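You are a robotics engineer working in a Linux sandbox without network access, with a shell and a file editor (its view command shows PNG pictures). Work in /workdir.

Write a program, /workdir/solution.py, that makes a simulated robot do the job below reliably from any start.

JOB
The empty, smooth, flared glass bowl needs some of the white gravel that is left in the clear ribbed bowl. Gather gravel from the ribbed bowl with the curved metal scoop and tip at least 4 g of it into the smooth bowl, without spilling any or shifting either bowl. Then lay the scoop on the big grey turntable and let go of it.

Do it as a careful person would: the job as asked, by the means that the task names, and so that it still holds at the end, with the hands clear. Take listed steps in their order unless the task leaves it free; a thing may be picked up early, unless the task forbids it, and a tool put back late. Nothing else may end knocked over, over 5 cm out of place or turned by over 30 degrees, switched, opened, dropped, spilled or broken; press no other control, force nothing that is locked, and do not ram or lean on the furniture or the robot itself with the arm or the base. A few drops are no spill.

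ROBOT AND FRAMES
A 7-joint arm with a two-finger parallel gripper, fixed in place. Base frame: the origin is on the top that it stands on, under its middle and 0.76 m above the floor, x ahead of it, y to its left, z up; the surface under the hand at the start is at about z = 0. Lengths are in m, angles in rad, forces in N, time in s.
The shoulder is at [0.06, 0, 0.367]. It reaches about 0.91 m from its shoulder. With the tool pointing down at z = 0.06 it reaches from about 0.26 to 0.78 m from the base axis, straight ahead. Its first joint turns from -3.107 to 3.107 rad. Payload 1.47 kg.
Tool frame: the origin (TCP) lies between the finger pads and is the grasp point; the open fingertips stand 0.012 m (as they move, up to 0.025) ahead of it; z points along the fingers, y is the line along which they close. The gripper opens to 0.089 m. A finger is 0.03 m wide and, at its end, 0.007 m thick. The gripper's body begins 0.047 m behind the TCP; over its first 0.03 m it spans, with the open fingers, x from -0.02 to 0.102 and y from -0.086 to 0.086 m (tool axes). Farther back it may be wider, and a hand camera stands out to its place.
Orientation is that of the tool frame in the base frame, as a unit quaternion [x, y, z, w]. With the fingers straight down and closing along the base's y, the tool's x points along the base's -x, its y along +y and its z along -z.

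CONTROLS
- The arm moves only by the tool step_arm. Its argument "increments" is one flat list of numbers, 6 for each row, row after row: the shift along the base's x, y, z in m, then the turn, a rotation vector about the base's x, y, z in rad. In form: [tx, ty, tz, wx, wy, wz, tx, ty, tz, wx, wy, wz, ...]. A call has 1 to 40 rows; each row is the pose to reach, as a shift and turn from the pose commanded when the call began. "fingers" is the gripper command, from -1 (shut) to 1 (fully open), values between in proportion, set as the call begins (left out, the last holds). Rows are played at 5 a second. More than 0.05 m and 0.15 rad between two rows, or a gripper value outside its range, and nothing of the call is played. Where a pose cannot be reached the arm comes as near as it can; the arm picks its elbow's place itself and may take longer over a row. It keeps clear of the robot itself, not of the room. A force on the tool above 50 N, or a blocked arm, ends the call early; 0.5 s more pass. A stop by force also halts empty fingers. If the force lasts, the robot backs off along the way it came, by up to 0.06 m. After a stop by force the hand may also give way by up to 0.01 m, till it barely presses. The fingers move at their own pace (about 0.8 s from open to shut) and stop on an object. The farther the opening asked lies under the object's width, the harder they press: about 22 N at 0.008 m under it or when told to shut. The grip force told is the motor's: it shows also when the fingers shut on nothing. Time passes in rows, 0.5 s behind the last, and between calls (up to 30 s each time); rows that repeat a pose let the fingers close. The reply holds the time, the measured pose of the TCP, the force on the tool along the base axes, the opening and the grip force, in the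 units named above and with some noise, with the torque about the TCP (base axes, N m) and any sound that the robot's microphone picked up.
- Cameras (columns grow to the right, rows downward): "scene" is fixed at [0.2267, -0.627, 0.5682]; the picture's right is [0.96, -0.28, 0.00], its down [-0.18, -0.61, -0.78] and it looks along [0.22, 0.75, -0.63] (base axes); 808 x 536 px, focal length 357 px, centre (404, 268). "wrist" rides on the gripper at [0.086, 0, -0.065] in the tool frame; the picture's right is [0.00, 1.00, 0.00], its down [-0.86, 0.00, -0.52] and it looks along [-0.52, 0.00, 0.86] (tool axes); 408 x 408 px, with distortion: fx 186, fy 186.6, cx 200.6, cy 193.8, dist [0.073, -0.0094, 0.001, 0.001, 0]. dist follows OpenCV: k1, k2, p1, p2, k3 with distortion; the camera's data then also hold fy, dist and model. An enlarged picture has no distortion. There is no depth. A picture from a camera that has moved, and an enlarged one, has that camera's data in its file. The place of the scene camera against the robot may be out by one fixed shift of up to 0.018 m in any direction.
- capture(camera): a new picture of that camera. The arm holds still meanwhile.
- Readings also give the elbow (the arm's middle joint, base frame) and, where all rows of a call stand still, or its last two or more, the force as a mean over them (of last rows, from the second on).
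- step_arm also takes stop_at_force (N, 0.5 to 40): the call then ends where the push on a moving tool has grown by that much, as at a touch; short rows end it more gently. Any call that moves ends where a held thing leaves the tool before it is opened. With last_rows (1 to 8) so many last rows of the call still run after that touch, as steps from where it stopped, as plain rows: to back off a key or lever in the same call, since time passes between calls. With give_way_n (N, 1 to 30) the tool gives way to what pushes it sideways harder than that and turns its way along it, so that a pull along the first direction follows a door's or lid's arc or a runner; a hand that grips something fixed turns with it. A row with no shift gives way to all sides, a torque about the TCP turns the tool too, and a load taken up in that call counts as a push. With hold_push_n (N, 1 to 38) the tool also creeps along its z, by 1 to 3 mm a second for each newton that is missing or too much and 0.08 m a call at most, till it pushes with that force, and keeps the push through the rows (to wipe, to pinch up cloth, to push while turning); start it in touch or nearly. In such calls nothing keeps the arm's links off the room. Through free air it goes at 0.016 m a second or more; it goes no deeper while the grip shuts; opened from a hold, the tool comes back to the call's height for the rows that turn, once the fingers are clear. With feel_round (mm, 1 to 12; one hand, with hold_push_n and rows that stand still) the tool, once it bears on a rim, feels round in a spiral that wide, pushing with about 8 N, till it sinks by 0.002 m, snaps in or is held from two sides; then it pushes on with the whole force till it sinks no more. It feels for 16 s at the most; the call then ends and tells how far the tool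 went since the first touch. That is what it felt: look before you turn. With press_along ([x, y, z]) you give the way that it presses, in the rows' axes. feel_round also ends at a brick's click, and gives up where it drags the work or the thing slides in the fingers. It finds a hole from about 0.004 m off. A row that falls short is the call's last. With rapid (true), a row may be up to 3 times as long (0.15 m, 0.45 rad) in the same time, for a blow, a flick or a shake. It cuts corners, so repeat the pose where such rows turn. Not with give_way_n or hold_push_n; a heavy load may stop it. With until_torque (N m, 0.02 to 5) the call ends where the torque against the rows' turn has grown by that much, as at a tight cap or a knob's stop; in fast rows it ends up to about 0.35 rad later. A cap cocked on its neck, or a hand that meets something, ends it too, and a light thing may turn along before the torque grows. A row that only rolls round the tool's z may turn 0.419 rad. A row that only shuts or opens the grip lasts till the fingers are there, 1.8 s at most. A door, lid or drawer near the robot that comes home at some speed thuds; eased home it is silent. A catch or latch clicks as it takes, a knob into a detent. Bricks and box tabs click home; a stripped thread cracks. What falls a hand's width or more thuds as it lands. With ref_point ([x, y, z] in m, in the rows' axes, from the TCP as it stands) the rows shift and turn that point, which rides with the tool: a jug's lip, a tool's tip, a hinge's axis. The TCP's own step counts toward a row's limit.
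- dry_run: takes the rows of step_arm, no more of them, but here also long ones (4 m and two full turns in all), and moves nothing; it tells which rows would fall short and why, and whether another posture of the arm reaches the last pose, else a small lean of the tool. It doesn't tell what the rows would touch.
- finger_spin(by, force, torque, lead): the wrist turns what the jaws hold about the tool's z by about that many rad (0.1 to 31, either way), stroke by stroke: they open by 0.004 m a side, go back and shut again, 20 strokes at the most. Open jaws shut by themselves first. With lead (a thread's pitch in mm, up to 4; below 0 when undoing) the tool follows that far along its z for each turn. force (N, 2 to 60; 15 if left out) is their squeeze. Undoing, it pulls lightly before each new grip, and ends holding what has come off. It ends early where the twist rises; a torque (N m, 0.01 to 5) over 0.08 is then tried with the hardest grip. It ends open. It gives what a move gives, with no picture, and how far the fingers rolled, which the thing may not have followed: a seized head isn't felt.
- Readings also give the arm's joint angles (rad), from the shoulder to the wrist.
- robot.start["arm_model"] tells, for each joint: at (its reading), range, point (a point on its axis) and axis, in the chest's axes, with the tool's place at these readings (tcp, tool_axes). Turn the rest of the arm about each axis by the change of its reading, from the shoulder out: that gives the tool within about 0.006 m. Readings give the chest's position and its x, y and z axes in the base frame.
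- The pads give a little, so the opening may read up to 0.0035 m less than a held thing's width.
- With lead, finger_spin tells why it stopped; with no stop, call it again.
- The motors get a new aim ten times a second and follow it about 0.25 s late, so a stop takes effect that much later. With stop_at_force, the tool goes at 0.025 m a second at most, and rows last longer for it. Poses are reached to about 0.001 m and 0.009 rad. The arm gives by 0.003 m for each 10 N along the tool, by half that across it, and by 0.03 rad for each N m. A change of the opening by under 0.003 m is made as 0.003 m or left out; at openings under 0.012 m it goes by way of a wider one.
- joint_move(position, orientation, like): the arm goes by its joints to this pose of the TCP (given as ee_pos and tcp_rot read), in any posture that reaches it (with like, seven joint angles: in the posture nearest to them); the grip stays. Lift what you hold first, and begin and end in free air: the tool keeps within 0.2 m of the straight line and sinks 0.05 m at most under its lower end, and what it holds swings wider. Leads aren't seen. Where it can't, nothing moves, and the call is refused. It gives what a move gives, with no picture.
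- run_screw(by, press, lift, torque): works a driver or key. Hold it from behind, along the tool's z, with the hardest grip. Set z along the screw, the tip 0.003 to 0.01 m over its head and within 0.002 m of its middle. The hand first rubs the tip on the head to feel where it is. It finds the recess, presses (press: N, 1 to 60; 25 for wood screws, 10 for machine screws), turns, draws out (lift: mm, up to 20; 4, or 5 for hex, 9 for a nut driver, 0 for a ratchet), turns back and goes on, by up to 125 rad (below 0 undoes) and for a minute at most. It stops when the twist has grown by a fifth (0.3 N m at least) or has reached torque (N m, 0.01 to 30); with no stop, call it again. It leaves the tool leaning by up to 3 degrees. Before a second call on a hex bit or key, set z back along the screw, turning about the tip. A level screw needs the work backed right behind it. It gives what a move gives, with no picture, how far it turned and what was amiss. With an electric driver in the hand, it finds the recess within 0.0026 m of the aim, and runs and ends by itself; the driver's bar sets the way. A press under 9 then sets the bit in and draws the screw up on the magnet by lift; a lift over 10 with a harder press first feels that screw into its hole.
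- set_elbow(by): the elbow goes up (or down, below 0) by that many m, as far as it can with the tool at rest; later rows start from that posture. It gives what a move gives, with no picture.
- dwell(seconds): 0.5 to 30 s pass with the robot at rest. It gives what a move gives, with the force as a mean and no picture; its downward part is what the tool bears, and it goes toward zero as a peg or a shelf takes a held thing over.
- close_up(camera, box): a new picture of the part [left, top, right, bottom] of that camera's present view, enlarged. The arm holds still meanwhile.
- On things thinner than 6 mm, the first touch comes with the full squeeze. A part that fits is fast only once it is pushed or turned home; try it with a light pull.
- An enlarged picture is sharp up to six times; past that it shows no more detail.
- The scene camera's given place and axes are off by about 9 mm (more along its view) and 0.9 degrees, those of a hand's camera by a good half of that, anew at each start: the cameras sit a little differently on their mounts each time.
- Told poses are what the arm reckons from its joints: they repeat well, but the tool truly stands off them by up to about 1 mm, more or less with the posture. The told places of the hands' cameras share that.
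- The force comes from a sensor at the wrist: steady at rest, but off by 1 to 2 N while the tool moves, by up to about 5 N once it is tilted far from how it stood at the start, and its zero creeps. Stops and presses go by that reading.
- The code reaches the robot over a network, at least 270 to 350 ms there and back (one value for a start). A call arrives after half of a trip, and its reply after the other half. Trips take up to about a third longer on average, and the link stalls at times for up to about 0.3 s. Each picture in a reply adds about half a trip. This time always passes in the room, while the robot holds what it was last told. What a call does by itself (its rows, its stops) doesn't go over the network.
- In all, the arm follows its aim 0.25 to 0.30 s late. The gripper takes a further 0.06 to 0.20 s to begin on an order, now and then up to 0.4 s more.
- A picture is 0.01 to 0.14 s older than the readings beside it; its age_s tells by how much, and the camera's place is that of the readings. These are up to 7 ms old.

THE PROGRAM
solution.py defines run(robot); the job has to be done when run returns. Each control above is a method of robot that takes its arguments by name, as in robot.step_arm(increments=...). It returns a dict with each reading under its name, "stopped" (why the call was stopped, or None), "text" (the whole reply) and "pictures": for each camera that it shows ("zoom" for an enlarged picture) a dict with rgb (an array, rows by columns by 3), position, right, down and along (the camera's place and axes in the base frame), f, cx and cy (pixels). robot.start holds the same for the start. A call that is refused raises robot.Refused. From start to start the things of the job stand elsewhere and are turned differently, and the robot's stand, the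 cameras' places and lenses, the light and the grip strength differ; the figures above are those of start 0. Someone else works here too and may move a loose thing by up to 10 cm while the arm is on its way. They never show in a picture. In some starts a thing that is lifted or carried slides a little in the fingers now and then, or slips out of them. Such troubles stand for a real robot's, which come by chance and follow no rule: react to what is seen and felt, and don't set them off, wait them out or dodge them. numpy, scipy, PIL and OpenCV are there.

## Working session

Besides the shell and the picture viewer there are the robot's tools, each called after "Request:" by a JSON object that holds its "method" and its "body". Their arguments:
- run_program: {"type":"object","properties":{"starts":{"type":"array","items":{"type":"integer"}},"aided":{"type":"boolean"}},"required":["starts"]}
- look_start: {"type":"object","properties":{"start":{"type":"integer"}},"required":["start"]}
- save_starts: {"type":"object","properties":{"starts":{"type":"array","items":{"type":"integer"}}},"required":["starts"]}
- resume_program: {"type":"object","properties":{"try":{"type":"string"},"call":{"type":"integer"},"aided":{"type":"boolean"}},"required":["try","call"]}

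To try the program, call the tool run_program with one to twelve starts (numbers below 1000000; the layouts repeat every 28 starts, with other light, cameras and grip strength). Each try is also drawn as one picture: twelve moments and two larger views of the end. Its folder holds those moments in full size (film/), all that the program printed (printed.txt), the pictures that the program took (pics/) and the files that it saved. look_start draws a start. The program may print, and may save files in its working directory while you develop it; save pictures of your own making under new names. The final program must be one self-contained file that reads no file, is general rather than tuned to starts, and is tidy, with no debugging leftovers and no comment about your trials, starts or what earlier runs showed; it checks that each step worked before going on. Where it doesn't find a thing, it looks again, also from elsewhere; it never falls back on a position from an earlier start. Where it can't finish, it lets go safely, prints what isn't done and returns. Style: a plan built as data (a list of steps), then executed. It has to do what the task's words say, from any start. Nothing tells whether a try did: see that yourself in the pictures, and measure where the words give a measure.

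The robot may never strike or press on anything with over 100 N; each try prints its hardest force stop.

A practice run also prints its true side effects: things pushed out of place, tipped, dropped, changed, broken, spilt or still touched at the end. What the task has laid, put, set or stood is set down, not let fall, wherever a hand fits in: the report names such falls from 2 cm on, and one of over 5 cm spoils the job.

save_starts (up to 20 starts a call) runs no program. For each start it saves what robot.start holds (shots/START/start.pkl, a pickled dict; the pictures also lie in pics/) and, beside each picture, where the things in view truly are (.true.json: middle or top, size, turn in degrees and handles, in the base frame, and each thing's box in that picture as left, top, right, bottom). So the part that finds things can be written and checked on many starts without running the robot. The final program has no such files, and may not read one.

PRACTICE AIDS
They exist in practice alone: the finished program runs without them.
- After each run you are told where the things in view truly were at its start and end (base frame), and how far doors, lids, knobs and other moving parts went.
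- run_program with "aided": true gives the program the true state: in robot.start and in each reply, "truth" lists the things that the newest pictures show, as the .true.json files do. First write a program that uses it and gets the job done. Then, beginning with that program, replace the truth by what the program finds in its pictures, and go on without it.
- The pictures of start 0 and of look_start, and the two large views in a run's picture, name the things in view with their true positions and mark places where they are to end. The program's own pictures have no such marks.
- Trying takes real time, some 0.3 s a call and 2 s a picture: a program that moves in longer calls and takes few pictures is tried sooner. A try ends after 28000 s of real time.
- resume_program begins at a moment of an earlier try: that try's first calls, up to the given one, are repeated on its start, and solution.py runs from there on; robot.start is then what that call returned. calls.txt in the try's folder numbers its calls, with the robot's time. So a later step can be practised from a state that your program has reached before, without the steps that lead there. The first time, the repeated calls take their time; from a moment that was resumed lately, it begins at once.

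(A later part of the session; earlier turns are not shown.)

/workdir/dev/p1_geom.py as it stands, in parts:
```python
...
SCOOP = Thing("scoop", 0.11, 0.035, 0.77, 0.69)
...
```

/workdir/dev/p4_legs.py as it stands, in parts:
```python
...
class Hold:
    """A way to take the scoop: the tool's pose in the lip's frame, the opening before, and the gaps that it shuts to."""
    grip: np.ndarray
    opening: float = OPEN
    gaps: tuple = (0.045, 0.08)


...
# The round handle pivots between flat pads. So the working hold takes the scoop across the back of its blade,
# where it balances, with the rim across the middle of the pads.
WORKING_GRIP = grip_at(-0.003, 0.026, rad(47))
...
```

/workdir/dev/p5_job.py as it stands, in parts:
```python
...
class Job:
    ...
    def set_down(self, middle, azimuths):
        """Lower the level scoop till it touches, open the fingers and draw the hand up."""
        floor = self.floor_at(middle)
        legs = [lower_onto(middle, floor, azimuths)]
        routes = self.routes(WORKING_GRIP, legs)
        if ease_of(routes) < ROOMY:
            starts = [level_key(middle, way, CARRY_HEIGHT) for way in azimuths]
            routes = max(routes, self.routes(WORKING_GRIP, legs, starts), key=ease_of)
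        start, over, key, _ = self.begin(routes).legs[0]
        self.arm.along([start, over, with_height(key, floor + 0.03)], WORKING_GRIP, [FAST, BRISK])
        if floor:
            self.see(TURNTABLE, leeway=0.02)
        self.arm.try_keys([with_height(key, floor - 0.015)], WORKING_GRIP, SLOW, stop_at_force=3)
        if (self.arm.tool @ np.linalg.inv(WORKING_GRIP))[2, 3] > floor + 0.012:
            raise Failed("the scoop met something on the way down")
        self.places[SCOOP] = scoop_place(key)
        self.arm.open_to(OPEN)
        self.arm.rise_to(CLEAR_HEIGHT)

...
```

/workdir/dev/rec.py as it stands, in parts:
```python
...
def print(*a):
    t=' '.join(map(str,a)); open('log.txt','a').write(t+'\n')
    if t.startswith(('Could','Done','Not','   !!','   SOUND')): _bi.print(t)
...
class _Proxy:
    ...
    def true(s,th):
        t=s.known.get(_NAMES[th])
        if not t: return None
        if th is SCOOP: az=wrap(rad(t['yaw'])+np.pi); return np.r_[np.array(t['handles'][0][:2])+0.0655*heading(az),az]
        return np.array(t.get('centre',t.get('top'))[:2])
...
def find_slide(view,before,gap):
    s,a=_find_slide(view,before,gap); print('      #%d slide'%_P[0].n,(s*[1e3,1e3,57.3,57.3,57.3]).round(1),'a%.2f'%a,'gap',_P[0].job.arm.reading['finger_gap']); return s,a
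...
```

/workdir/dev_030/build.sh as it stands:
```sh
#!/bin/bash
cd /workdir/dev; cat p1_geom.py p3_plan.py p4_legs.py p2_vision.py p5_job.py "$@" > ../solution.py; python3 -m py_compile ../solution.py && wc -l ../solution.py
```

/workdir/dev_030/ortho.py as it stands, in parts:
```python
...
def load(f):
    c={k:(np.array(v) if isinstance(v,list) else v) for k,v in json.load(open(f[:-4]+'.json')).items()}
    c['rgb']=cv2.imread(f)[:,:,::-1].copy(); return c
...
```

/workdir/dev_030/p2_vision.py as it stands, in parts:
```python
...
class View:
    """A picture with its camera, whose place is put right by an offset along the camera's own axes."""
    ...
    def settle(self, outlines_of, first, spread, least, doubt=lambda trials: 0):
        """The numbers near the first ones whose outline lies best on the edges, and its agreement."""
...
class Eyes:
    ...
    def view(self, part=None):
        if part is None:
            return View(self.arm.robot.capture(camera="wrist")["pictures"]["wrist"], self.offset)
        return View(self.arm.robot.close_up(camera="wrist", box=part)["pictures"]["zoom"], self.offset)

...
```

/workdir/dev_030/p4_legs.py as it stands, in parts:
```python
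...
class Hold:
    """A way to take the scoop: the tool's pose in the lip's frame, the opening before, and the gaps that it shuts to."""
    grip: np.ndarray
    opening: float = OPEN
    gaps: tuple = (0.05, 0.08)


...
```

```bash
cd /workdir/dev; cat p2_vision.py; cat rec.py
```

```text
# ---------------------------------------------------------------- pictures

WRIST_CAMERA = np.array([0.086, 0, -0.065])
WRIST_MOUNT = pose(turn(1, rad(-31.14)) @ turn(2, rad(90)), WRIST_CAMERA)


def edge_field(grey, smooth, faint):
    """Edge directions as doubled angles, so that both sides of a line agree; edges below faint count less."""
    grey = cv2.GaussianBlur(grey, (0, 0), 0.7)
    gx, gy = (cv2.Sobel(grey, cv2.CV_32F, dx, 1 - dx, scale=1 / 8) for dx in (1, 0))
    tensor = cv2.GaussianBlur(np.dstack([gx * gx - gy * gy, 2 * gx * gy, gx * gx + gy * gy]), (0, 0), smooth)
    return tensor[..., :2] / (tensor[..., 2:] + faint ** 2)


def doubled_normals(tangents):
    x, y = tangents[..., 0], tangents[..., 1]
    return np.stack([y * y - x * x, -2 * x * y], -1) / (x * x + y * y + 1e-18)[..., None]


def sample(image, pixels):
    pixels = pixels.astype(np.float32) - 0.5
    return cv2.remap(image, pixels[..., 0], pixels[..., 1], cv2.INTER_LINEAR)


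def pieces(corners, step):
    """A line through the corners, cut into short pieces: an array of their two ends."""
    corners = np.asarray(corners, float)
    along = np.r_[0, np.cumsum(np.linalg.norm(np.diff(corners, axis=0), axis=1))]
    cuts = np.linspace(0, along[-1], max(1, round(along[-1] / step)) + 1)
    points = np.stack([np.interp(cuts, along, corners[:, i]) for i in range(3)], 1)
    return np.stack([points[:-1], points[1:]], 1)


def box(xs, ys, zs):
    return np.array([[x, y, z] for x in xs for y in ys for z in zs])


def mirrored(outline):
    return np.concatenate([outline, outline[:, ::-1] * [1, -1, 1]])


def climb(score, first, spread, rounds=7, tries=250):
    """The best numbers near the first ones, by drawing ever closer round the best so far."""
    random = np.random.default_rng(0)
    best, shape = np.array(first, float), np.diag(np.square(spread))
    for _ in range(rounds):
        trials = np.vstack([best, random.multivariate_normal(best, shape, tries, method="eigh")])
        ranked = trials[np.argsort(-score(trials))[:tries // 10]]
        best = ranked[0]
        shape = 0.15 * shape + 0.85 * (ranked - best).T @ (ranked - best) / len(ranked)
    return best


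class View:
    """A picture with its camera, whose place is put right by an offset along the camera's own axes."""

    def __init__(self, picture, offset=(0, 0, 0)):
        self.rgb = np.asarray(picture["rgb"])
        self.axes = np.array([picture["right"], picture["down"], picture["along"]])
        self.position = picture["position"] + np.asarray(offset) @ self.axes
        self.tool = pose(self.axes.T, picture["position"]) @ np.linalg.inv(WRIST_MOUNT)
        self.focal = np.array([picture["f"], picture.get("fy", picture["f"])])
        self.zoom = self.focal[0] / 186
        self.centre = np.array([picture["cx"], picture["cy"]])
        self.lens = picture.get("dist", np.zeros(5))
        self.grey = np.log(self.rgb.mean(2, dtype=np.float32) + 20)
        self.clear = np.ones(self.grey.shape, np.float32)

    def pixels(self, points):
        local = (points - self.position) @ self.axes.T
        x, y = (np.clip(local[..., i] / np.maximum(local[..., 2], 1e-3), -1.6, 1.6) for i in (0, 1))
        k1, k2, p1, p2, k3 = self.lens
        r = x * x + y * y
        grow = 1 + r * (k1 + r * (k2 + r * k3))
        bent = [x * grow + 2 * p1 * x * y + p2 * (r + 2 * x * x), y * grow + p1 * (r + 2 * y * y) + 2 * p2 * x * y]
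        return np.stack(bent, -1) * self.focal + self.centre

    def pixel_size(self, point):
        return max((point - self.position) @ self.axes[2], 0.05) / self.focal[0]

    def hide(self, points):
        """Leave out the part of the picture that a solid with these corners covers."""
        hull = cv2.convexHull(np.round(self.pixels(points)).astype(np.int32))
        cv2.fillConvexPoly(self.clear, hull, 0)
        cv2.polylines(self.clear, [hull], True, 0, int(round(self.focal[0] / 25)))

    def hide_hand(self, gap):
        tip = 0.025 - 0.013 * (gap / OPEN) ** 2
        for side in (-1, 1):
            for ys, zs in (((0, 0.011), (tip - 0.04, tip)), ((-0.004, 0.04), (-0.06, tip - 0.04))):
                self.hide(carry_points(self.tool, box((-0.015, 0.015), side * (gap / 2 + np.array(ys)), zs)))
        self.hide(carry_points(self.tool, box((-0.02, 0.027), (-0.09, 0.09), (-0.08, -0.046))))

    def flat(self, image, middle, height, reach, step):
        """The image as seen straight down on a level plane: columns go with x and rows with y."""
        ticks = np.arange(-int(reach / step), int(reach / step) + 1) * step
        x, y = np.meshgrid(middle[0] + ticks, middle[1] + ticks)
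        return sample(image, self.pixels(np.dstack([x, y, np.full_like(x, height)])))

    def agreement(self, field, outlines, least=0.6):
        """How well the edges follow each outline, from 0 to 1; less if under the least share of it is in sight."""
        ends = self.pixels(outlines)
        middles = ends.mean(-2)
        seen = sample(self.clear, middles)
        match = (sample(field, middles) * doubled_normals(ends[..., 1, :] - ends[..., 0, :])).sum(-1)
        return (match * seen).sum(-1) / np.maximum(seen.sum(-1), least * seen.shape[-1])

    def share_seen(self, outline):
        return sample(self.clear, self.pixels(outline.mean(-2)[None])).mean()

    def search(self, outline, azimuths, middle, reach, least, count):
        """The best few places (x, y, azimuth) within reach for a nearly level outline."""
        height, size = outline[..., 2].mean(), np.linalg.norm(outline[..., :2], axis=-1).max()
        step = max(self.pixel_size(np.r_[middle, height]), 0.001)
        clear = self.flat(self.clear, middle, height, reach + size, step)
        field = edge_field(self.flat(self.grey, middle, height, reach + size, step), 0.003 / step, 0.006)
        clear = cv2.erode(clear, np.ones((7, 7)))
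        thin = max(1, int(0.0035 / step))
        first = len(clear) // 2 % thin
        layers = np.dstack([field * clear[..., None], clear])[first::thin, first::thin]
        step, half, best, way = step * thin, int(size / (step * thin)) + 2, -1.0, 0.0
        for azimuth in azimuths:
            turned = (outline @ turn(2, azimuth).T)[..., :2]
            column, row = np.round(turned.mean(1) / step).astype(int).T + half
            stamp = np.zeros((2 * half + 1, 2 * half + 1, 3), np.float32)
            np.add.at(stamp, (row, column), np.c_[doubled_normals(turned[:, 1] - turned[:, 0]), np.ones(len(row))])
            a, b, seen = (cv2.filter2D(layers[..., i], -1, stamp[..., i], borderType=cv2.BORDER_CONSTANT) for i in range(3))
            score = (a + b) / np.maximum(seen, least * len(outline))
            best, way = np.maximum(best, score), np.where(score > best, azimuth, way)
        row, column = np.nonzero(best == cv2.dilate(best, np.ones((7, 7))))
        shifts = (np.c_[column, row] - len(best) // 2) * step
        order = [i for i in np.argsort(-best[row, column]) if np.linalg.norm(shifts[i]) <= reach]
        return [np.r_[middle + shifts[i], way[row[i], column[i]]] for i in order[:count]]

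    def settle(self, outlines_of, first, spread, least, doubt=lambda trials: 0):
        """The numbers near the first ones whose outline lies best on the edges, and its agreement."""
        best = first
        for smooth, faint, share in ((2.5 * np.sqrt(self.zoom), 0.012, 1.0), (0.9, 0.03, 0.35)):
            field = edge_field(self.grey, smooth, faint)
            best = climb(lambda trials: self.agreement(field, outlines_of(trials), least) - doubt(trials),
                         best, share * np.array(spread))
        return best, self.agreement(edge_field(self.grey, 1.3, 0.005), outlines_of(best[None]), least)[0]


def camera_offset(picture):
    """How far the hand's camera sits from its told place, from the outlines of the open fingers."""
    corners = np.array([[0.015, 0.007, 0], [0.015, 0.007, 0.012], [0.015, 0, 0.012], [-0.015, 0, 0.012], [-0.015, 0, -0.022]])
    finger = pieces(corners + [0, 0.0457, 0], 0.002)
    view = View(picture)
    outline = carry_points(view.tool, mirrored(finger))
    shade = np.clip(view.grey, np.log(55), np.log(150))

    def contrast(offsets, width):
        ends = view.pixels(outline - (offsets @ view.axes)[:, None, None])
        along = ends[..., 1, :] - ends[..., 0, :]
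        out = along[..., ::-1] * [-1, 1] / np.linalg.norm(along, axis=-1, keepdims=True) * width
        soft = cv2.GaussianBlur(shade, (0, 0), 0.7 * width)
        return (sample(soft, ends.mean(-2) + out) - sample(soft, ends.mean(-2) - out)).mean(-1)

    offset = climb(partial(contrast, width=4), np.zeros(3), [0.005, 0.005, 0.007])
    return climb(partial(contrast, width=1.3), offset, [0.0015, 0.0015, 0.002])


# ---------------------------------------------------------------- finding things

# Edges of the scoop about its handle's axis: the rim of the blade, and the sides of the handle.
# The crosswise edges are cut finer, so that they weigh as much as the lengthwise ones and mere stripes don't agree.
BLADE_EDGES = mirrored(np.concatenate([
    pieces([[-0.0202, 0, 0.008], [-0.0202, 0.0353, 0.008]], 0.003),
    pieces([[-0.0202, 0.0353, 0.008], [0.03, 0.037, 0.0103], [0.06, 0.0373, 0.0066], [0.08, 0.0363, -0.0007]], 0.007),
    pieces([[0.08, 0.0363, -0.0007], [0.094, 0.031, -0.0074], [0.1075, 0.012, -0.014], [0.1107, 0, -0.018]], 0.004)]))
HANDLE_EDGES = mirrored(np.concatenate([
    pieces([[-0.027, 0.007, 0], [-0.05, 0.007, 0], [-0.08, 0.0098, 0], [-0.1, 0.0095, 0]], 0.007),
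    pieces([[-0.1, 0.0095, 0], [-0.1065, 0.007, 0], [-0.1095, 0, 0]], 0.004)]))
BLADE_FLOOR = np.array([[-0.0202, 0.03, -0.012], [-0.0202, 0, -0.025], [-0.0202, -0.03, -0.012]])
LIP_FROM_AXIS = pose(np.eye(3), SCOOP_LIP - [0, 0, HANDLE_HEIGHT])
BLADE_GAP = 0.0735
BLADE_BOX = [40, 55, 360, 375]


def rolled(angle):
    return pose(turn(0, angle), np.zeros(3))


def edges_of(thing, floor, trials):
    """The edges of a thing that rests at (x, y, azimuth, roll) on a top of this height."""
    if thing is SCOOP:
        axis = pose(turn(2, trials[:, 2]), np.c_[trials[:, :2], np.full(len(trials), floor + HANDLE_HEIGHT)])[:, None]
        return np.concatenate([carry_points(axis @ rolled(trials[:, None, 3]), BLADE_EDGES),
                               carry_points(axis, HANDLE_EDGES)], 1)
    ring = np.c_[thing.radius * heading(np.linspace(0, 2 * np.pi, 73)), np.full(73, thing.height)]
    return np.stack([ring[:-1], ring[1:]], 1) + np.c_[trials[:, :2], np.zeros(len(trials))][:, None, None]


def outline_at(thing, place, floor=0.0):
    return edges_of(thing, floor, np.pad(place, (0, 4 - len(place)))[None])[0]


def colourless(view, place, floor):
    """Whether the picture shows grey, white or bare metal round a place, as it does on all things of the job."""
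    rgb = view.flat(view.rgb, place, floor + 0.03, 0.025, 0.002).astype(float)
    return np.median(np.ptp(rgb, axis=2) / (rgb.max(2) + 20)) < 0.2


def locate(view, thing, middle, reach, least, floor=0.0):
    """Likely places of a thing, each with its agreement, the best first. The scoop's place includes its azimuth."""
    if thing is SCOOP:
        azimuths, spread, numbers = rad(np.arange(0, 360, 6)), [0.007, 0.007, 0.06, 0.12], 3
    else:
        azimuths, spread, numbers = [0.0], [0.003, 0.003], 2
    rough = view.search(outline_at(thing, np.zeros(2), floor), azimuths, middle, reach, least, count=5)
    found = [view.settle(partial(edges_of, thing, floor), np.r_[first, 0][:len(spread)], spread, least) for first in rough]
    apart = []
    for place, agreement in sorted(found, key=lambda one: -one[1]):
        if colourless(view, place, floor) and all(np.linalg.norm(place[:2] - other[:2]) > 0.03 for other, _ in apart):
            apart.append((place[:numbers], agreement))
    return apart


def graininess(view, place):
    """How grainy the middle of a round thing looks; not a number if it is out of sight."""
    grey, clear = (view.flat(image, place, 0.03, 0.06, 0.002) for image in (view.grey, view.clear))
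    clear = cv2.erode(clear, np.ones((9, 9))) > 0.99
    grain = np.abs(cv2.GaussianBlur(grey, (0, 0), 0.6) - cv2.GaussianBlur(grey, (0, 0), 2.5))
    return np.median(grain[clear]) if clear.mean() > 0.25 else np.nan


def grain_fits(view, thing, place):
    return not thing.grain or thing.grain[0] <= graininess(view, place) < thing.grain[1]


def axis_in_tool(trials):
    """The handle's axis in the tool frame, for a scoop that has slid by (ahead, left, droop, yaw, roll) in the grip.

    The blade rolls about its lower rim, so that its axis rises as it rolls.
    """
    rise = 0.026 * np.maximum(np.abs(np.sin(trials[:, 4])) - 0.16, 0)
    slide = pose(turn(2, trials[:, 3]) @ turn(1, trials[:, 2]), np.c_[trials[:, :2], rise])
    return np.linalg.inv(LIP_FROM_AXIS @ WORKING_GRIP) @ slide @ rolled(trials[:, 4])


def find_slide(view, before, gap):
    """How the scoop has slid in the working grip, and the agreement. The farther it rolls, the narrower the gap."""
    roll = np.arccos(1 - np.clip((BLADE_GAP - gap) / 0.047, 0.01, 1))

    def edges(trials):
        return carry_points((view.tool @ axis_in_tool(trials))[:, None], BLADE_EDGES)

    def doubt(trials):
        odd = np.c_[trials[:, :4] - before[:4], np.abs(trials[:, 4]) - roll] / [0.004, 0.003, rad(4), rad(3), rad(6)]
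        return 0.03 * np.square(odd).sum(1)

    return max((view.settle(edges, np.r_[before[:4], side * roll], [0.003, 0.002, 0.04, 0.02, 0.07], 0.6, doubt)
                for side in (-1, 1)), key=lambda one: one[1])


def find_pebbles(view, middle, reach, least):
    """Where round patches of a pebble's size and warm tint show, on the plane through the middle that faces the camera."""
    step, ring = 0.0004, np.arange(-16, 17)
    sight = (middle - view.position) / np.linalg.norm(middle - view.position)
    across = np.cross(view.axes[1], sight) / np.linalg.norm(np.cross(view.axes[1], sight))
    ticks = np.arange(-reach, reach, step)
    points = middle + ticks[None, :, None] * across + ticks[:, None, None] * np.cross(sight, across)
    pixels = view.pixels(points)
    field = edge_field(sample(view.grey, pixels), 1.0, 0.008) * cv2.erode(sample(view.clear, pixels), np.ones((7, 7)))[..., None]
    x, y = np.meshgrid(ring, ring)
    weight = np.exp(-0.5 * (np.hypot(x, y) - PEBBLE_RADIUS / step) ** 2)
    stamp = doubled_normals(np.dstack([-y, x])) * (weight / weight.sum())[..., None]
    colour = np.log(sample(view.rgb, pixels) + np.float32(10))
    warmth = cv2.GaussianBlur(colour[..., 0] - colour[..., 2], (0, 0), 4)
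    score = sum(cv2.filter2D(field[..., i], -1, stamp[..., i]) for i in (0, 1))
    score += 5 * np.clip(warmth - np.percentile(warmth, 30), 0, 0.06)
    peaks = score == cv2.dilate(score, cv2.getStructuringElement(cv2.MORPH_ELLIPSE, (29, 29)))
    return points[peaks & (score > least)]


class Eyes:
    """What the hand's camera tells from where it is."""

    def __init__(self, arm):
        self.arm = arm
        pictures = arm.robot.start["pictures"]
        self.scene_camera = np.array(pictures["scene"]["position"])
        self.size = np.array(np.shape(pictures["wrist"]["rgb"])[1::-1])
        self.offset = camera_offset(pictures["wrist"])
        self.slide = np.zeros(5)

    def view(self, part=None):
        if part is None:
            return View(self.arm.robot.capture(camera="wrist")["pictures"]["wrist"], self.offset)
        return View(self.arm.robot.close_up(camera="wrist", box=part)["pictures"]["zoom"], self.offset)

    def axis(self, view):
        return view.tool @ axis_in_tool(self.slide[None])[0]

    def watch_blade(self, view):
        """Measure how the scoop sits in the working hold, and tell whether its blade was seen there."""
        slide, agreement = find_slide(view, self.slide, self.arm.reading["finger_gap"])
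        if agreement > 0.45:
            self.slide = slide
        return agreement > 0.45

    def table_view(self, part=None):
        """A new picture, or an enlarged part of it, with the hand and a held scoop left out."""
        view = self.view(part)
        if self.arm.holding:
            if part is None:
                self.watch_blade(view)
            for points in (np.vstack([BLADE_EDGES[:, 0], BLADE_FLOOR]), HANDLE_EDGES[:, 0]):
                view.hide(carry_points(self.axis(view), points))
        view.hide_hand(self.arm.reading["finger_gap"])
        return view

    def close_view(self, view, middle, reach):
        """An enlarged picture of what a view shows round a point."""
        pixels = view.pixels(middle + np.c_[reach * heading(AZIMUTHS), np.zeros(len(AZIMUTHS))])
        half = int(np.clip(np.ptp(pixels, axis=0).max() / 2, 34, self.size.min() / 2))
        centre = np.clip((pixels.min(0) + pixels.max(0)) / 2, half, self.size - half).astype(int)
        return self.table_view(np.r_[centre - half, centre + half].tolist())

    def identify(self, view, thing, floor_at):
        """A thing's likeliest place anywhere in a view, and its agreement with an enlarged picture of that place."""
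        least = 0.5 if self.arm.holding else 0.75
        best = (None, 0.0)
        for guess, agreement in locate(view, thing, view.position[:2], 0.6, least)[:3]:
            if best[1] < thing.sure and agreement > 0.75 * thing.sure and grain_fits(view, thing, guess):
                floor = floor_at(guess) if thing is SCOOP else 0.0
                close = self.close_view(view, np.r_[guess[:2], floor + thing.height], thing.radius + 0.035)
                found = [one for one in locate(close, thing, guess[:2], 0.04, least, floor) if grain_fits(close, thing, one[0])]
                best = max([best, *found], key=lambda one: one[1])
        return best

    def follow(self, view, thing, before, least, floor):
        """The place of a thing near where it was, of which a part may be hidden; None if it isn't seen."""
        found = [(agreement + 0.2 * (np.linalg.norm(place[:2] - before[:2]) < 0.018), place)
                 for place, agreement in locate(view, thing, before[:2], 0.13, least, floor)]
        belief, place = max(found, key=lambda one: one[0], default=(0, None))
        return place if belief > thing.near else None

    def count_load(self):
        """How many pebbles show within the rim of the held scoop."""
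        view = self.view(BLADE_BOX)
        self.watch_blade(view)
        rim = cv2.convexHull(view.pixels(carry_points(self.axis(view), BLADE_EDGES[:, 0])).astype(np.float32))
        pebbles = find_pebbles(view, carry_points(self.axis(view), np.array([[0.085, 0, -0.015]]))[0], 0.06, 0.68)
        return sum(cv2.pointPolygonTest(rim, pixel.tolist(), False) > 0 for pixel in view.pixels(pebbles))

    def count_pebbles(self, view, bowl):
        """How many pebbles show on the floor of the smooth bowl."""
        middle = np.r_[bowl, 0.012]
        pebbles = find_pebbles(self.close_view(view, middle, 0.065), middle, 0.06, 0.58)
        return int((np.linalg.norm(pebbles - middle, axis=1) < 0.043).sum())


# ---- development recorder
import pickle as _pk, time as _tm, builtins as _bi
def print(*a):
    t=' '.join(map(str,a)); open('log.txt','a').write(t+'\n')
    if t.startswith(('Could','Done','Not','   !!','   SOUND')): _bi.print(t)
_NAMES={RIBBED:'ribbed bowl',FLARED:'flared bowl',TURNTABLE:'turntable',SCOOP:'metal scoop'}
class _Proxy:
    def __init__(s,r):
        s.r=r; s.start=r.start; s.Refused=r.Refused; s.n=0; s.known={}; s.tag='start'; s.job=None; s.t=0; s.keep(r.start)
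    def keep(s,r):
        for t in r.get('truth') or []:
            o=s.known.get(t['name']); s.known[t['name']]=t
            if o and t['name'] in('ribbed bowl','flared bowl','turntable'):
                d=np.linalg.norm(np.subtract(o.get('centre',o.get('top')),t.get('centre',t.get('top'))))
                if d>.004: print('   !! %s moved %d mm at t=%s'%(t['name'],d*1e3,r.get('time_s')))
        if r.get('pictures'):
            s.n+=1; d={k:v for k,v in r.items() if k!='truth'}; d['known']=dict(s.known); d['tag']=s.tag
            if s.job: d.update(gap=s.job.arm.reading['finger_gap'],holding=bool(s.job.arm.holding),slide=s.job.eyes.slide,offset=s.job.eyes.offset,places={t.name:p for t,p in s.job.places.items()})
            _pk.dump(d,open(f'{s.n:03d}_{s.tag}.pkl','wb'))
        if r.get('stopped'): print('   stop:',str(r['stopped'])[11:50],r.get('contact_force'),'z',r['ee_pos'][2],'scoopz',s.known.get('metal scoop',{}).get('centre',[0]*3)[2],'t',r.get('time_s'))
        if any(w in r.get('text','') for w in('thud','sound','heard','clatter')) and s.tag!='start': print('   SOUND',[l[:150] for l in r['text'].split('\n') if any(w in l for w in('thud','sound','heard','clatter'))])
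        s.t=r.get('time_s',s.t); return r
    def __getattr__(s,k):
        f=getattr(s.r,k); return lambda **kw: s.keep(f(**kw))
    def true(s,th):
        t=s.known.get(_NAMES[th])
        if not t: return None
        if th is SCOOP: az=wrap(rad(t['yaw'])+np.pi); return np.r_[np.array(t['handles'][0][:2])+0.0655*heading(az),az]
        return np.array(t.get('centre',t.get('top'))[:2])
_P=[None]
def _err(th,p):
    t=_P[0].true(th)
    return '%s'%np.round(p,3) if t is None else '%d'%(np.linalg.norm(p[:2]-t[:2])*1e3)+('/%d'%np.degrees(wrap(p[2]-t[2])) if th is SCOOP else '')
_locate=locate
def locate(view,thing,middle,reach,least,floor=0.0):
    F=_locate(view,thing,middle,reach,least,floor)
    print('      #%d %s r%.2f'%(_P[0].n,thing.name[:6],reach),' '.join('[%s a%.2f v%.2f%s]'%(_err(thing,p),a,view.share_seen(outline_at(thing,p,floor)),' g%.3f'%graininess(view,p) if thing.grain else '') for p,a in F[:3]))
    return F
_find_slide=find_slide
def find_slide(view,before,gap):
    s,a=_find_slide(view,before,gap); print('      #%d slide'%_P[0].n,(s*[1e3,1e3,57.3,57.3,57.3]).round(1),'a%.2f'%a,'gap',_P[0].job.arm.reading['finger_gap']); return s,a
def _spy(cls,name):
    f=getattr(cls,name)
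    def g(*a,**k):
        r=f(*a,**k); print('      %s ->'%name,r); return r
    setattr(cls,name,g)
_spy(Eyes,'count_load'); _spy(Eyes,'count_pebbles')
_init=Job.__init__
def _i(self,robot): _init(self,robot); robot.job=self
Job.__init__=_i
_close=Arm.close
def _c(self,hold):
    try: _close(self,hold)
    finally: print('      close',[i for i,h in enumerate(TURNING_HOLDS) if h is hold],self.reading['finger_gap'])
Arm.close=_c
_begin=Job.begin
def _b(self,routes):
    r=_begin(self,routes)
    if _P[0].tag in('gather','tip','layscoop','takescoop','bringscoop','putback'): print('      route ease %.2f'%r.ease,[np.degrees(l[min(2,len(l)-1),3:]).round().tolist() for l in r.legs])
    return r
Job.begin=_b
def _wrapstep(st):
    def act(job):
        _P[0].tag=st.action.__name__.replace('_',''); print('%s t=%s'%(_P[0].tag,_P[0].t)); st.action(job)
    return Step(st.aim,act,st.needed,st.tries)
PLAN=[_wrapstep(s) for s in PLAN]; GIVING_UP=[_wrapstep(s) for s in GIVING_UP]
_run=run
def run(robot):
    _P[0]=_Proxy(robot); _run(_P[0]); print('end t=',_P[0].t)
```

```bash
cd /workdir/dev; python3 - <<'E'
import re
p=open('p4_legs.py').read()
p=p.replace("gaps: tuple = (0.045, 0.08)","gaps: tuple = (0.05, 0.08)")
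p=p.replace("# where it balances, with the rim across the middle of the pads.","# where it balances, and low, so that the pads cradle it.")
open('p4_legs.py','w').write(p)
p=open('p5_job.py').read()
p=p.replace("floor - 0.015)]","floor - 0.006)]")
open('p5_job.py','w').write(p)
E
./build.sh rec.py; diff ../runs/032_start61/solution.py ../solution.py; cat lg.sh; cat lib.py; cat t_sim.py; ls ../runs | tail -40
```

```text
1453 ../solution.py
112,115c112,115
<         probe = key_pose([a + (b - a) * t for t in np.linspace(0, 1, 9)]) @ grip
<         length = np.linalg.norm(np.diff(probe[..., :3, 3], axis=0), axis=-1).sum(0).max()
<         length = max(length, np.linalg.norm((b - a)[..., :3], axis=-1).max())
<         swing = np.linalg.norm((b - a)[..., 3:], axis=-1).max()
---
>         probe = key_pose(np.linspace(a, b, 9)) @ grip
>         length = max(8 * np.linalg.norm(np.diff(probe[..., :3, 3], axis=0), axis=-1).max(),
>                      np.linalg.norm((b - a)[..., :3], axis=-1).max())
>         swing = 8 * np.linalg.norm(np.diff(probe[..., :3, :3], axis=0), axis=(-2, -1)).max() / np.sqrt(2)
409,410c409,410
< # The round handle pivots between flat pads and slips past their edges. So the working hold takes the scoop
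< # across the back of its blade, where it balances, with the handle's end just under the hand.
---
> # The round handle pivots between flat pads. So the working hold takes the scoop across the back of its blade,
> # where it balances, and low, so that the pads cradle it.
433c433
< STROKES = [(0, 0, STEEP_CUT), (0.1, 0, SLANT_CUT)] + [(0.006 * abs(side), side, SIDE_CUT) for side in (35, -35, 45, -45)]
---
> STROKES = [(0, 0, STEEP_CUT), (0.1, 0, SLANT_CUT)] + [(0.006 * abs(side), side, SIDE_CUT) for side in (35, -35, 47, -47)]
483,484c483
<             middle = bowl + 0.006 * sine * heading(way - np.pi / 2)
<             keys = [edge_key(edge, np.r_[middle + past * heading(way), height - deeper], azimuth, tilt, rad(side))
---
>             keys = [edge_key(edge, np.r_[bowl + past * heading(way), height - deeper], azimuth, tilt, rad(side))
1283c1282
<         self.arm.try_keys([with_height(key, floor - 0.004)], WORKING_GRIP, SLOW, stop_at_force=3)
---
>         self.arm.try_keys([with_height(key, floor - 0.006)], WORKING_GRIP, SLOW, stop_at_force=3)
#!/bin/bash
# compact log: skip the survey's details
for r in "$@"; do echo "== $r"; awk '/^findthings/{s=1;print;next} /^[a-z]/{s=0} !s' runs/$r/log.txt | sed -E 's/^ +//; s/\] \[[^]]*\] \[[^]]*\]$/]/' | tr '\n' '|' | sed 's/|\([a-z]* t=\)/\n\1/g'; echo; done
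import sys; sys.path.insert(0,'dev'); from data import *
exec(''.join(open(f'dev/{n}.py').read() for n in ('p1_geom','p3_plan','p4_legs','p2_vision','p5_job')))
NAMES={RIBBED:'ribbed bowl',FLARED:'flared bowl',TURNTABLE:'turntable',SCOOP:'metal scoop'}
def tr(d,th):
    t=d['known'].get(NAMES[th])
    if not t: return None
    if th is SCOOP: az=rad(t['yaw'])+np.pi; return np.r_[np.array(t['handles'][0][:2])+.0655*heading(az),az]
    return np.array(t.get('centre',t.get('top'))[:2])
def rec(run,n):
    f=glob.glob(f'runs/{run}/{n:03d}_*.pkl')[0]; d=pickle.load(open(f,'rb')); d['file']=f; d['pic']=d['pictures'].get('zoom') or d['pictures'].get('wrist'); return d
def view(d):
    v=View(d['pic'],d['offset']); v.hide_hand(d['gap'])
    if d['holding']:
        ax=v.tool@axis_in_tool(d['slide'][None])[0]
        for p in (np.vstack([BLADE_EDGES[:,0],BLADE_FLOOR]),HANDLE_EDGES[:,0]): v.hide(carry_points(ax,p))
    return v
def masked(v):
    im=v.rgb.copy(); im[v.clear<.5]=im[v.clear<.5]//2+np.array([110,0,0],np.uint8); return im
# offline kinematic run of the plan with true places
import sys,time; sys.path.insert(0,'dev'); from t_pres3 import *
class Fake:
    class Refused(Exception): pass
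    def __init__(s,j): s.j=j; s.q=j.arm.joints; s.gap=.0887; s.t=0; s.held=0; s.start=j.arm.reading; s.calls=0; s.worst=9
    def out(s,dt):
        s.t+=dt; s.calls+=1
        if s.j.arm.holding is WORKING_HOLD: s.held+=dt
        T=s.j.kinematics.forward(s.q[None])[0][0]
        return {'joint angles':s.q.tolist(),'ee_pos':T[:3,3].tolist(),'tcp_rot':Rotation.from_matrix(T[:3,:3]).as_quat().tolist(),'finger_gap':s.gap,'stopped':None}
    def step_arm(s,increments,fingers=None,stop_at_force=None):
        K=s.j.kinematics; T=K.forward(s.q[None])[0][0]; rows=np.reshape(increments,(-1,6)); prev=np.zeros(6); dt=.8
        for r in rows:
            d=np.linalg.norm(r[:3]-prev[:3]); a=(Rotation.from_rotvec(r[3:])*Rotation.from_rotvec(prev[3:]).inv()).magnitude()
            assert d<=.05 and a<=.15,(d,a)
            aim=pose(Rotation.from_rotvec(r[3:]).as_matrix()@T[:3,:3],T[:3,3]+r[:3])
            s.q=K.approach(s.q[None],aim,4)[0]; prev=r; dt+=max(.2,d/.025) if stop_at_force else .2
            s.worst=min(s.worst,K.ease(s.q[None],aim,s.j.room)[0])
        if fingers is not None: s.gap=(fingers+1)/2*OPEN if fingers>-1 else s.closed
        return s.out(dt)
    def joint_move(s,position,orientation,like):
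        d=np.abs(np.array(like)-s.q).max(); s.q=np.array(like); return s.out(1.2+1.3*d)
def sim(n,roll=0,verbose=False):
    j=job_for(n)
    if any(v is None for v in j.places.values()): print(n,'missing'); return
    f=Fake(j); j.arm.robot=f; j.sought=set(); j.load=0; j.grams_seen=j.grams_added=0.
    def see(th,leeway=0): f.out(1.5)
    j.see=see; j.eyes.view=lambda: None; j.eyes.watch_blade=lambda v: (j.eyes.slide.__setitem__(4,rad(roll)),True)[1]
    cnt=iter([10,0]); j.eyes.count_load=lambda: (f.out(1),next(cnt))[1]
    oc=j.arm.close
    def close(h): f.closed=np.mean(h.gaps); oc(h)
    j.arm.close=close
    j.look_at(SURVEY[0][0],*SURVEY[0][1:]); f.t=0
    ob=j.begin; eases=[]
    def begin(routes):
        c=f.calls; r=ob(routes); eases.append('%.2f%s'%(r.ease,'j%d'%(f.calls-c) if f.calls>c else '')); return r
    j.begin=begin; out='%2d r%3d'%(n,roll); t00=time.time()
    for name in('present_scoop','take_scoop','bring_scoop','gather','tip','lay_scoop'):
        t=time.time(); t0=f.t; eases.clear(); f.worst=9
        try: getattr(j,name)()
        except Failed as e: out+=' | %s FAILED %s'%(name,e); break
        if eases: out+=' | %s %s w%.2f %.0fs(+%.0f)'%(name[:4],','.join(eases),f.worst,f.t-t0,time.time()-t)
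    print(out,'| held %.0f cpu %.0f'%(f.held,time.time()-t00),flush=True)
if __name__=='__main__':
    for n in map(int,sys.argv[2:]): sim(n,int(sys.argv[1]))
029_start45
029_start49
029_start52
029_start55
030_start56
030_start57
030_start58
030_start67
030_start68
030_start73
030_start77
030_start80
031_start49
031_start52
031_start57
031_start59
031_start60
031_start73
032_start61
032_start62
032_start63
032_start65
032_start69
032_start70
032_start71
032_start72
032_start74
032_start75
032_start76
032_start78
034_start56
034_start57
034_start70
034_start71
034_start72
034_start73
035_start56
035_start57
035_start71
035_start72
```

```bash
cd /workdir; for r in 032_start70 032_start72 032_start68 032_start71; do echo == $r; grep -v "r0\.\|route ease" runs/$r/log.txt; done
```

```text
== 032_start70
findthings t=0.0
presentscoop t=25.2
      close [2] 0.0728
takescoop t=57.4
      close [] 0.072
      #13 slide [ -2.6  -2.1  -0.3  -1.1 -13.9] a0.95 gap 0.072
bringscoop t=80.3
      #14 slide [ -3.4  -2.9  -2.2  -1.2 -19.8] a0.85 gap 0.0705
gather t=84.8
Could not gather gravel from the ribbed bowl: the scoop has slid in the fingers.
putback t=87.2
   stop: row 20: the held thing left the tool; t [-1.9, 1.1, 1.7] z 0.0554 scoopz 0 t 92.3
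   SOUND ['heard: thud']
Could not put the scoop back, to take it anew: the scoop has left the fingers.
findthings t=97.7
presentscoop t=99.2
takescoop t=99.2
      close [] 0.0724
      #19 slide [ -1.7  -1.8  -0.3  -1.1 -12.2] a0.97 gap 0.0724
bringscoop t=123.2
   stop: ing left the tool; the commanded pose i [-0.2, -0.4, -0.3] z 0.2903 scoopz 0 t 130.4
   SOUND ['heard: thud']
Could not bring the scoop to the ribbed bowl: the scoop has left the fingers.
findthings t=133.6
presentscoop t=135.5
takescoop t=135.5
      close [] 0.0724
      #24 slide [ 0.3  1.5 -0.8 -0.  12. ] a0.91 gap 0.0724
   stop: row 6: the held thing left the tool; th [-0.1, 1.0, 0.2] z 0.1043 scoopz 0 t 162.2
Could not take the scoop: the scoop has left the fingers.
findthings t=167.7
presentscoop t=172.7
takescoop t=172.7
      close [] 0.0724
      #29 slide [ 0.   1.8 -1.1 -0.  13. ] a0.91 gap 0.0724
   stop: row 9: the held thing left the tool; th [0.1, 0.8, 0.4] z 0.1557 scoopz 0 t 199.7
Could not take the scoop: the scoop has left the fingers.
findthings t=205.0
presentscoop t=208.5
takescoop t=208.5
      close [] 0.0728
      #34 slide [-0.7  1.4 -0.4  0.5 11.1] a0.90 gap 0.0728
   stop: row 5: the held thing left the tool; th [0.3, 0.5, 0.3] z 0.0858 scoopz 0 t 234.8
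Could not take the scoop: the scoop has left the fingers.
findthings t=242.1
presentscoop t=246.7
takescoop t=246.7
      close [] 0.072
      #39 slide [  0.2  -2.   -1.6  -1.2 -13.1] a0.83 gap 0.072
bringscoop t=272.6
      #40 slide [ -0.2  -2.5  -2.6  -1.4 -13.2] a0.76 gap 0.0716
gather t=281.0
      #41 slide [ -0.1  -3.8  -3.6  -2.  -22.8] a0.76 gap 0.0688
      count_load -> 9
tip t=295.1
      #42 slide [  0.9  -4.6  -7.5  -1.6 -33.5] a0.80 gap 0.0647
   stop: row 13: the held thing left the tool; t [-1.2, 0.5, 2.1] z 0.1786 scoopz 0 t 305.7
Could not tip the gravel into the smooth bowl: the scoop has left the fingers.
findthings t=310.8
Could not find the things: not seen: scoop.
findthings t=448.7
Could not find the things: not seen: scoop.
Not done: only about 0 g of gravel were seen in the smooth bowl.
Not done: the scoop has not been seen to lie on the turntable.
end t= 603.4
== 032_start72
findthings t=0.0
presentscoop t=26.6
takescoop t=26.6
      close [] 0.0727
      #11 slide [ -1.1  -1.4  -0.8  -0.7 -10.3] a0.92 gap 0.0727
   stop: row 5: the held thing left the tool; th [0.0, 0.2, -0.1] z 0.0892 scoopz 0 t 51.9
Could not take the scoop: the scoop has left the fingers.
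findthings t=58.2
presentscoop t=61.4
takescoop t=61.4
      close [] 0.0731
      #16 slide [ 0.1  1.9 -1.3 -0.1  8.1] a0.91 gap 0.0731
bringscoop t=84.6
      #17 slide [ 0.   1.8 -1.  -0.7 10.3] a0.88 gap 0.0731
gather t=89.9
      #18 slide [-0.5  3.  -2.6  1.5 22. ] a0.78 gap 0.0695
      count_load -> 6
tip t=104.0
      #19 slide [-0.4  3.4 -3.1  1.  25.4] a0.83 gap 0.0684
      #20 slide [ 0.8  4.4 -6.7  0.9 34.2] a0.86 gap 0.0648
      count_load -> 0
layscoop t=119.2
   stop: ing left the tool; the commanded pose i [3.6, -1.7, 0.9] z 0.2405 scoopz 0 t 122.2
Could not lay the scoop on the turntable: the scoop has left the fingers.
findthings t=126.7
Could not find the things: not seen: scoop.
findthings t=249.8
Could not find the things: not seen: scoop.
Not done: the scoop has not been seen to lie on the turntable.
end t= 374.0
== 032_start68
== 032_start71
findthings t=0.0
presentscoop t=23.4
takescoop t=23.4
      close [] 0.0733
      #11 slide [ -0.5  -1.5  -1.3  -0.5 -10. ] a0.92 gap 0.0733
   stop: row 9: the held thing left the tool; th [0.2, 0.0, 1.4] z 0.156 scoopz 0 t 48.5
   SOUND ['heard: thud']
Could not take the scoop: the scoop has left the fingers.
findthings t=53.3
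presentscoop t=54.8
takescoop t=54.8
      close [] 0.0728
      #16 slide [-0.5  1.5 -1.8  0.3 11.4] a0.89 gap 0.0728
   stop: row 5: the held thing left the tool; th [-0.2, 0.1, 1.1] z 0.0887 scoopz 0 t 77.1
Could not take the scoop: the scoop has left the fingers.
findthings t=82.5
presentscoop t=83.9
takescoop t=83.9
      close [] 0.0728
      #21 slide [ 0.   1.8 -1.9 -0.4 10.8] a0.89 gap 0.0728
bringscoop t=106.5
      #22 slide [ 0.2  1.5 -1.5 -0.7 12.3] a0.80 gap 0.0728
gather t=109.7
      #23 slide [-0.4  2.7 -1.2  0.7 16.4] a0.81 gap 0.0715
      count_load -> 7
tip t=123.2
      #24 slide [-0.4  2.6 -2.   1.  18.2] a0.85 gap 0.0707
      #25 slide [-0.9  2.9 -2.1  0.6 18.3] a0.81 gap 0.0707
      count_load -> 0
layscoop t=137.5
      #26 slide [-0.5  2.6 -1.9  1.1 17.5] a0.91 gap 0.0707
   stop: row 5: the force on the tool changed by [0.5, -0.9, -0.8] z 0.0503 scoopz 0 t 151.0
measure t=155.6
      count_pebbles -> 15
checkscoop t=157.8
Done: about 13 g of gravel show in the smooth bowl, and the scoop lies on the turntable.
end t= 162.8grep: runs/032_start68/log.txt: No such file or directory
```

```bash
cd /workdir; cat dev/x_grip.py dev/t_grip.py; for r in 035_start56 035_start57 035_start71 035_start72; do echo == $r; cat runs/$r/printed.txt | cut -c1-400 | head -40; done; ls runs/032_start72 | head -50
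```

```text
# ---- experiment: how long does a grip last
GRIPS=[(-.003,.030,47),(.008,.027,47),(-.003,.033,47),(-.003,.026,47)]
def _truth(r,name): return next((t for t in r['truth'] if t['name']==name),None)
def _place(t):
    az=wrap(rad(t['yaw'])+np.pi); return np.r_[np.array(t['handles'][0][:2])+0.0655*heading(az),az]
def run(robot):
    job=Job(robot); arm=job.arm; N={RIBBED:'ribbed bowl',FLARED:'flared bowl',TURNTABLE:'turntable'}
    for th,n in N.items():
        t=_truth(robot.start,n); job.places[th]=np.array(t.get('centre',t.get('top'))[:2])
    job.places[SCOOP]=_place(_truth(robot.start,'metal scoop')); job.sought=set(); spot=np.array([.55,-.02])
    todo=list(GRIPS); k=int(robot.start['pictures']['wrist']['f']*1000)%len(todo); todo=todo[k:]+todo[:k]; n=0
    while todo and n<10:
        n+=1; g=todo[0]; G=grip_at(g[0],g[1],rad(g[2])); hold=Hold(G); seq=[]; calls=0
        tilt=lambda key:[(0,[np.r_[key[:2],.13,key[3],0,0],np.r_[key[:2],.03,key[3],rad(80),0]])]
        routes=job.routes(G,[down_and_up(0,.13),go_over(spot,AZIMUTHS),tilt],[job.scoop_key(HOVER)],tries=100)
        if not routes: print('no route'); return
        r=job.begin(routes)
        try:
            arm.try_keys([job.scoop_key(.05),job.scoop_key(0)],G,STEADY); arm.close(hold); seq=[arm.reading['finger_gap']]
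            arm.try_keys([with_height(job.scoop_key(0),.13)],G,STEADY); calls=1
            arm.try_keys(r.legs[1],G,FAST); a,b=r.legs[2][1:]
            for i in range(30):
                gap=arm.reading['finger_gap']; calls+=1
                if abs(gap-seq[-1])>.0005: seq.append(gap)
                arm.try_keys([a,b] if i%2==0 else [b,a],G,BRISK)
            arm.try_keys([a,with_height(a,-.004)],G,STEADY,stop_at_force=3); end='held'
        except Failed as e: end='lost'
        if calls>1: todo.pop(0)
        print(g,end,'calls',calls,' '.join('%.0f'%(x*1e4) for x in seq))
        arm.open_to(OPEN); arm.rise_to(.3); job.look_at(spot if calls>1 else job.places[SCOOP],.48)
        t=_truth(robot.capture(camera='wrist'),'metal scoop')
        if t is None or t['tilt']>30 or t['centre'][2]>.03: print('lies',t and (t['tilt'],t['centre'])); return
        job.places[SCOOP]=_place(t)
import sys; sys.path.insert(0,'dev'); from lib import *
np.set_printoptions(precision=1,suppress=True,linewidth=200)
for run in sys.argv[1:]:
    print(run)
    for f in sorted(glob.glob(f'runs/{run}/*.pkl')):
        d=pickle.load(open(f,'rb'))
        if not d.get('holding'): continue
        pic=d['pictures'].get('zoom') or d['pictures'].get('wrist'); v=View(pic); t=d['known']['metal scoop']
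        S=v.tool@np.linalg.inv(WORKING_GRIP); I=np.linalg.inv(S)
        h=carry_points(I,np.array([t['handles'][0][:3]]))[0]+SCOOP_LIP; c=carry_points(I,np.array([t['centre']]))[0]+SCOOP_LIP
        print('  ',f.split('/')[-1][:9],'gap',d['gap'],'h',h*1e3,'c',c*1e3,'tilt',t['tilt'],'handtilt %.0f'%np.degrees(np.arccos(S[2,2])))
== 035_start56
(-0.003, 0.03, 47) lost calls 10 733 720 712 699 689
no route
== 035_start57
(-0.003, 0.03, 47) lost calls 11 732 712
(0.008, 0.027, 47) lost calls 13 736 725 712 701 688 660 655 616
(-0.003, 0.033, 47) lost calls 0 732
(-0.003, 0.033, 47) lost calls 7 736 725
lies (169, [0.67, 0.112, 0.015])
== 035_start71
(-0.003, 0.03, 47) lost calls 0 733
(-0.003, 0.03, 47) lost calls 3 728 707 697
(0.008, 0.027, 47) lost calls 0 
(0.008, 0.027, 47) lost calls 0 
(0.008, 0.027, 47) lost calls 0 
(0.008, 0.027, 47) lost calls 0 
(0.008, 0.027, 47) lost calls 0 
(0.008, 0.027, 47) lost calls 0 
(0.008, 0.027, 47) lost calls 0 
(0.008, 0.027, 47) lost calls 0 
== 035_start72
(-0.003, 0.03, 47) lost calls 7 731 724 713 706
(0.008, 0.027, 47) lost calls 0 734
(0.008, 0.027, 47) lost calls 0 734
(0.008, 0.027, 47) lost calls 0 734
(0.008, 0.027, 47) lost calls 8 734 724 713 698
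no route
001_start.pkl
002_findthings.pkl
003_findthings.pkl
004_findthings.pkl
005_findthings.pkl
006_findthings.pkl
007_findthings.pkl
008_findthings.pkl
009_takescoop.pkl
010_takescoop.pkl
011_takescoop.pkl
012_findthings.pkl
013_findthings.pkl
014_takescoop.pkl
015_takescoop.pkl
016_takescoop.pkl
017_bringscoop.pkl
018_gather.pkl
019_tip.pkl
020_tip.pkl
021_findthings.pkl
022_findthings.pkl
023_findthings.pkl
024_findthings.pkl
025_findthings.pkl
026_findthings.pkl
027_findthings.pkl
028_findthings.pkl
029_findthings.pkl
030_findthings.pkl
031_findthings.pkl
032_findthings.pkl
033_findthings.pkl
034_findthings.pkl
035_findthings.pkl
036_findthings.pkl
037_findthings.pkl
038_findthings.pkl
039_findthings.pkl
040_findthings.pkl
041_findthings.pkl
042_findthings.pkl
043_findthings.pkl
044_findthings.pkl
045_findthings.pkl
046_findthings.pkl
047_findthings.pkl
048_findthings.pkl
049_findthings.pkl
050_findthings.pkl
```

```bash
cd /workdir; cat > dev/t_roll.py <<'E'
import sys; sys.path.insert(0,'dev'); from lib import *
np.set_printoptions(precision=1,suppress=True,linewidth=200)
for run in sys.argv[1:]:
    out=run
    for f in sorted(glob.glob(f'runs/{run}/*_takescoop.pkl')):
        n=int(f.split('/')[-1][:3]); d=rec(run,n); v=view(d) if not d['holding'] else View(d['pic'],d['offset'])
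        if d['holding']:
            s,a=find_slide(v,np.zeros(5),d['gap']); out+=' held %.0f (%.4f) |'%(np.degrees(s[4]),d['gap'])
        else:
            p=d['places']['metal scoop'] if 'metal scoop' in d['places'] else d['places']['scoop']
            b,a=v.settle(partial(edges_of,SCOOP,0.),np.r_[p,0],[.007,.007,.06,.15],.5); out+=' %.0f(a%.2f)'%(np.degrees(b[3]),a)
    print(out,flush=True)
E
OMP_NUM_THREADS=1 python3 dev/t_roll.py 032_start61 032_start62 032_start63 032_start65 032_start69 032_start70 032_start71 032_start72 032_start74 032_start75; python3 - <<'E'
import json,glob
for f in sorted(glob.glob('/workdir/shots/*/pics/*wrist.true.json'))[:40]:
    d=json.load(open(f)); T=d if isinstance(d,list) else d.get('things',d)
    for t in T:
        if t['name']=='metal scoop': print(f.split('/')[3],t.get('tilt'),t.get('centre'),t.get('size'),end='; ')
E
```

```text
032_start61 -10(a0.86) -11(a0.88) held -14 (0.0723) |
032_start62 -6(a0.90) -6(a0.81) held -11 (0.0728) |
032_start63 -7(a0.93) -7(a0.94) held -7 (0.0732) |
032_start65 -6(a0.90) -9(a0.85) held -7 (0.0733) |
032_start69 -12(a0.90) -8(a0.87) held -11 (0.0733) |
032_start70 -8(a0.94) -8(a0.94) held -14 (0.0720) | -9(a0.95) -9(a0.95) held -12 (0.0724) | 6(a0.82) 7(a0.85) held 12 (0.0724) | 11(a0.87) 4(a0.86) held 13 (0.0724) | 13(a0.87) 11(a0.86) held 11 (0.0728) | -9(a0.84) -10(a0.85) held -13 (0.0720) |
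032_start71 -8(a0.90) -5(a0.87) held -10 (0.0733) | 8(a0.87) 7(a0.84) held 11 (0.0728) | 4(a0.86) 6(a0.86) held 11 (0.0728) |
032_start72 -12(a0.90) -10(a0.89) held -10 (0.0727) | 10(a0.87) 11(a0.91) held 8 (0.0731) |
032_start74 -8(a0.81) -7(a0.84) held -12 (0.0728) |
032_start75 -8(a0.84) -11(a0.84) held -10 (0.0728) |
0 0 [0.796, -0.006, 0.021] [0.219, 0.075, 0.041]; 1 0 [0.492, -0.02, 0.021] [0.219, 0.075, 0.041]; 101 0 [0.281, 0.345, 0.021] [0.219, 0.075, 0.041]; 105 0 [0.293, 0.248, 0.021] [0.219, 0.075, 0.041]; 108 0 [0.265, 0.281, 0.021] [0.219, 0.075, 0.041]; 11 0 [0.318, -0.006, 0.021] [0.219, 0.075, 0.041]; 12 0 [0.369, 0.043, 0.021] [0.219, 0.075, 0.041]; 123 0 [0.318, -0.006, 0.021] [0.219, 0.075, 0.041]; 124 0 [0.369, 0.043, 0.021] [0.219, 0.075, 0.041]; 129 0 [0.281, 0.345, 0.021] [0.219, 0.075, 0.041]; 13 0 [0.521, 0.014, 0.021] [0.219, 0.075, 0.041]; 133 0 [0.293, 0.248, 0.021] [0.219, 0.075, 0.041]; 136 0 [0.265, 0.281, 0.021] [0.219, 0.075, 0.041]; 14 0 [0.621, 0.001, 0.021] [0.219, 0.075, 0.041]; 15 0 [0.485, 0.051, 0.021] [0.219, 0.075, 0.041]; 157 0 [0.281, 0.345, 0.021] [0.219, 0.075, 0.041]; 16 0 [0.453, -0.007, 0.021] [0.219, 0.075, 0.041]; 164 0 [0.265, 0.281, 0.021] [0.219, 0.075, 0.041]; 17 0 [0.281, 0.345, 0.021] [0.219, 0.075, 0.041]; 18 0 [0.486, 0.075, 0.021] [0.219, 0.075, 0.041]; 185 0 [0.281, 0.345, 0.021] [0.219, 0.075, 0.041]; 19 0 [0.832, -0.036, 0.021] [0.219, 0.075, 0.041]; 192 0 [0.265, 0.281, 0.021] [0.219, 0.075, 0.041]; 2 0 [0.599, -0.046, 0.021] [0.219, 0.075, 0.041]; 20 0 [0.677, 0.043, 0.021] [0.219, 0.075, 0.041]; 21 0 [0.293, 0.248, 0.021] [0.219, 0.075, 0.041]; 213 0 [0.281, 0.345, 0.021] [0.219, 0.075, 0.041]; 22 0 [0.534, 0.034, 0.021] [0.219, 0.075, 0.041]; 23 0 [0.63, 0.026, 0.021] [0.219, 0.075, 0.041]; 24 0 [0.265,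 0.281, 0.021] [0.219, 0.075, 0.041]; 241 0 [0.281, 0.345, 0.021] [0.219, 0.075, 0.041]; 25 0 [0.475, 0.035, 0.021] [0.219, 0.075, 0.041]; 26 0 [0.728, -0.078, 0.021] [0.219, 0.075, 0.041]; 269 0 [0.281, 0.345, 0.021] [0.219, 0.075, 0.041]; 27 0 [0.518, 0.056, 0.021] [0.219, 0.075, 0.041]; 297 0 [0.281, 0.345, 0.021] [0.219, 0.075, 0.041]; 3 0 [0.62, 0.009, 0.021] [0.219, 0.075, 0.041]; 4 0 [0.561, 0.035, 0.021] [0.219, 0.075, 0.041]; 5 0 [0.631, 0.029, 0.021] [0.219, 0.075, 0.041]; 6 0 [0.503, -0.462, 0.021] [0.219, 0.075, 0.041]; 
```

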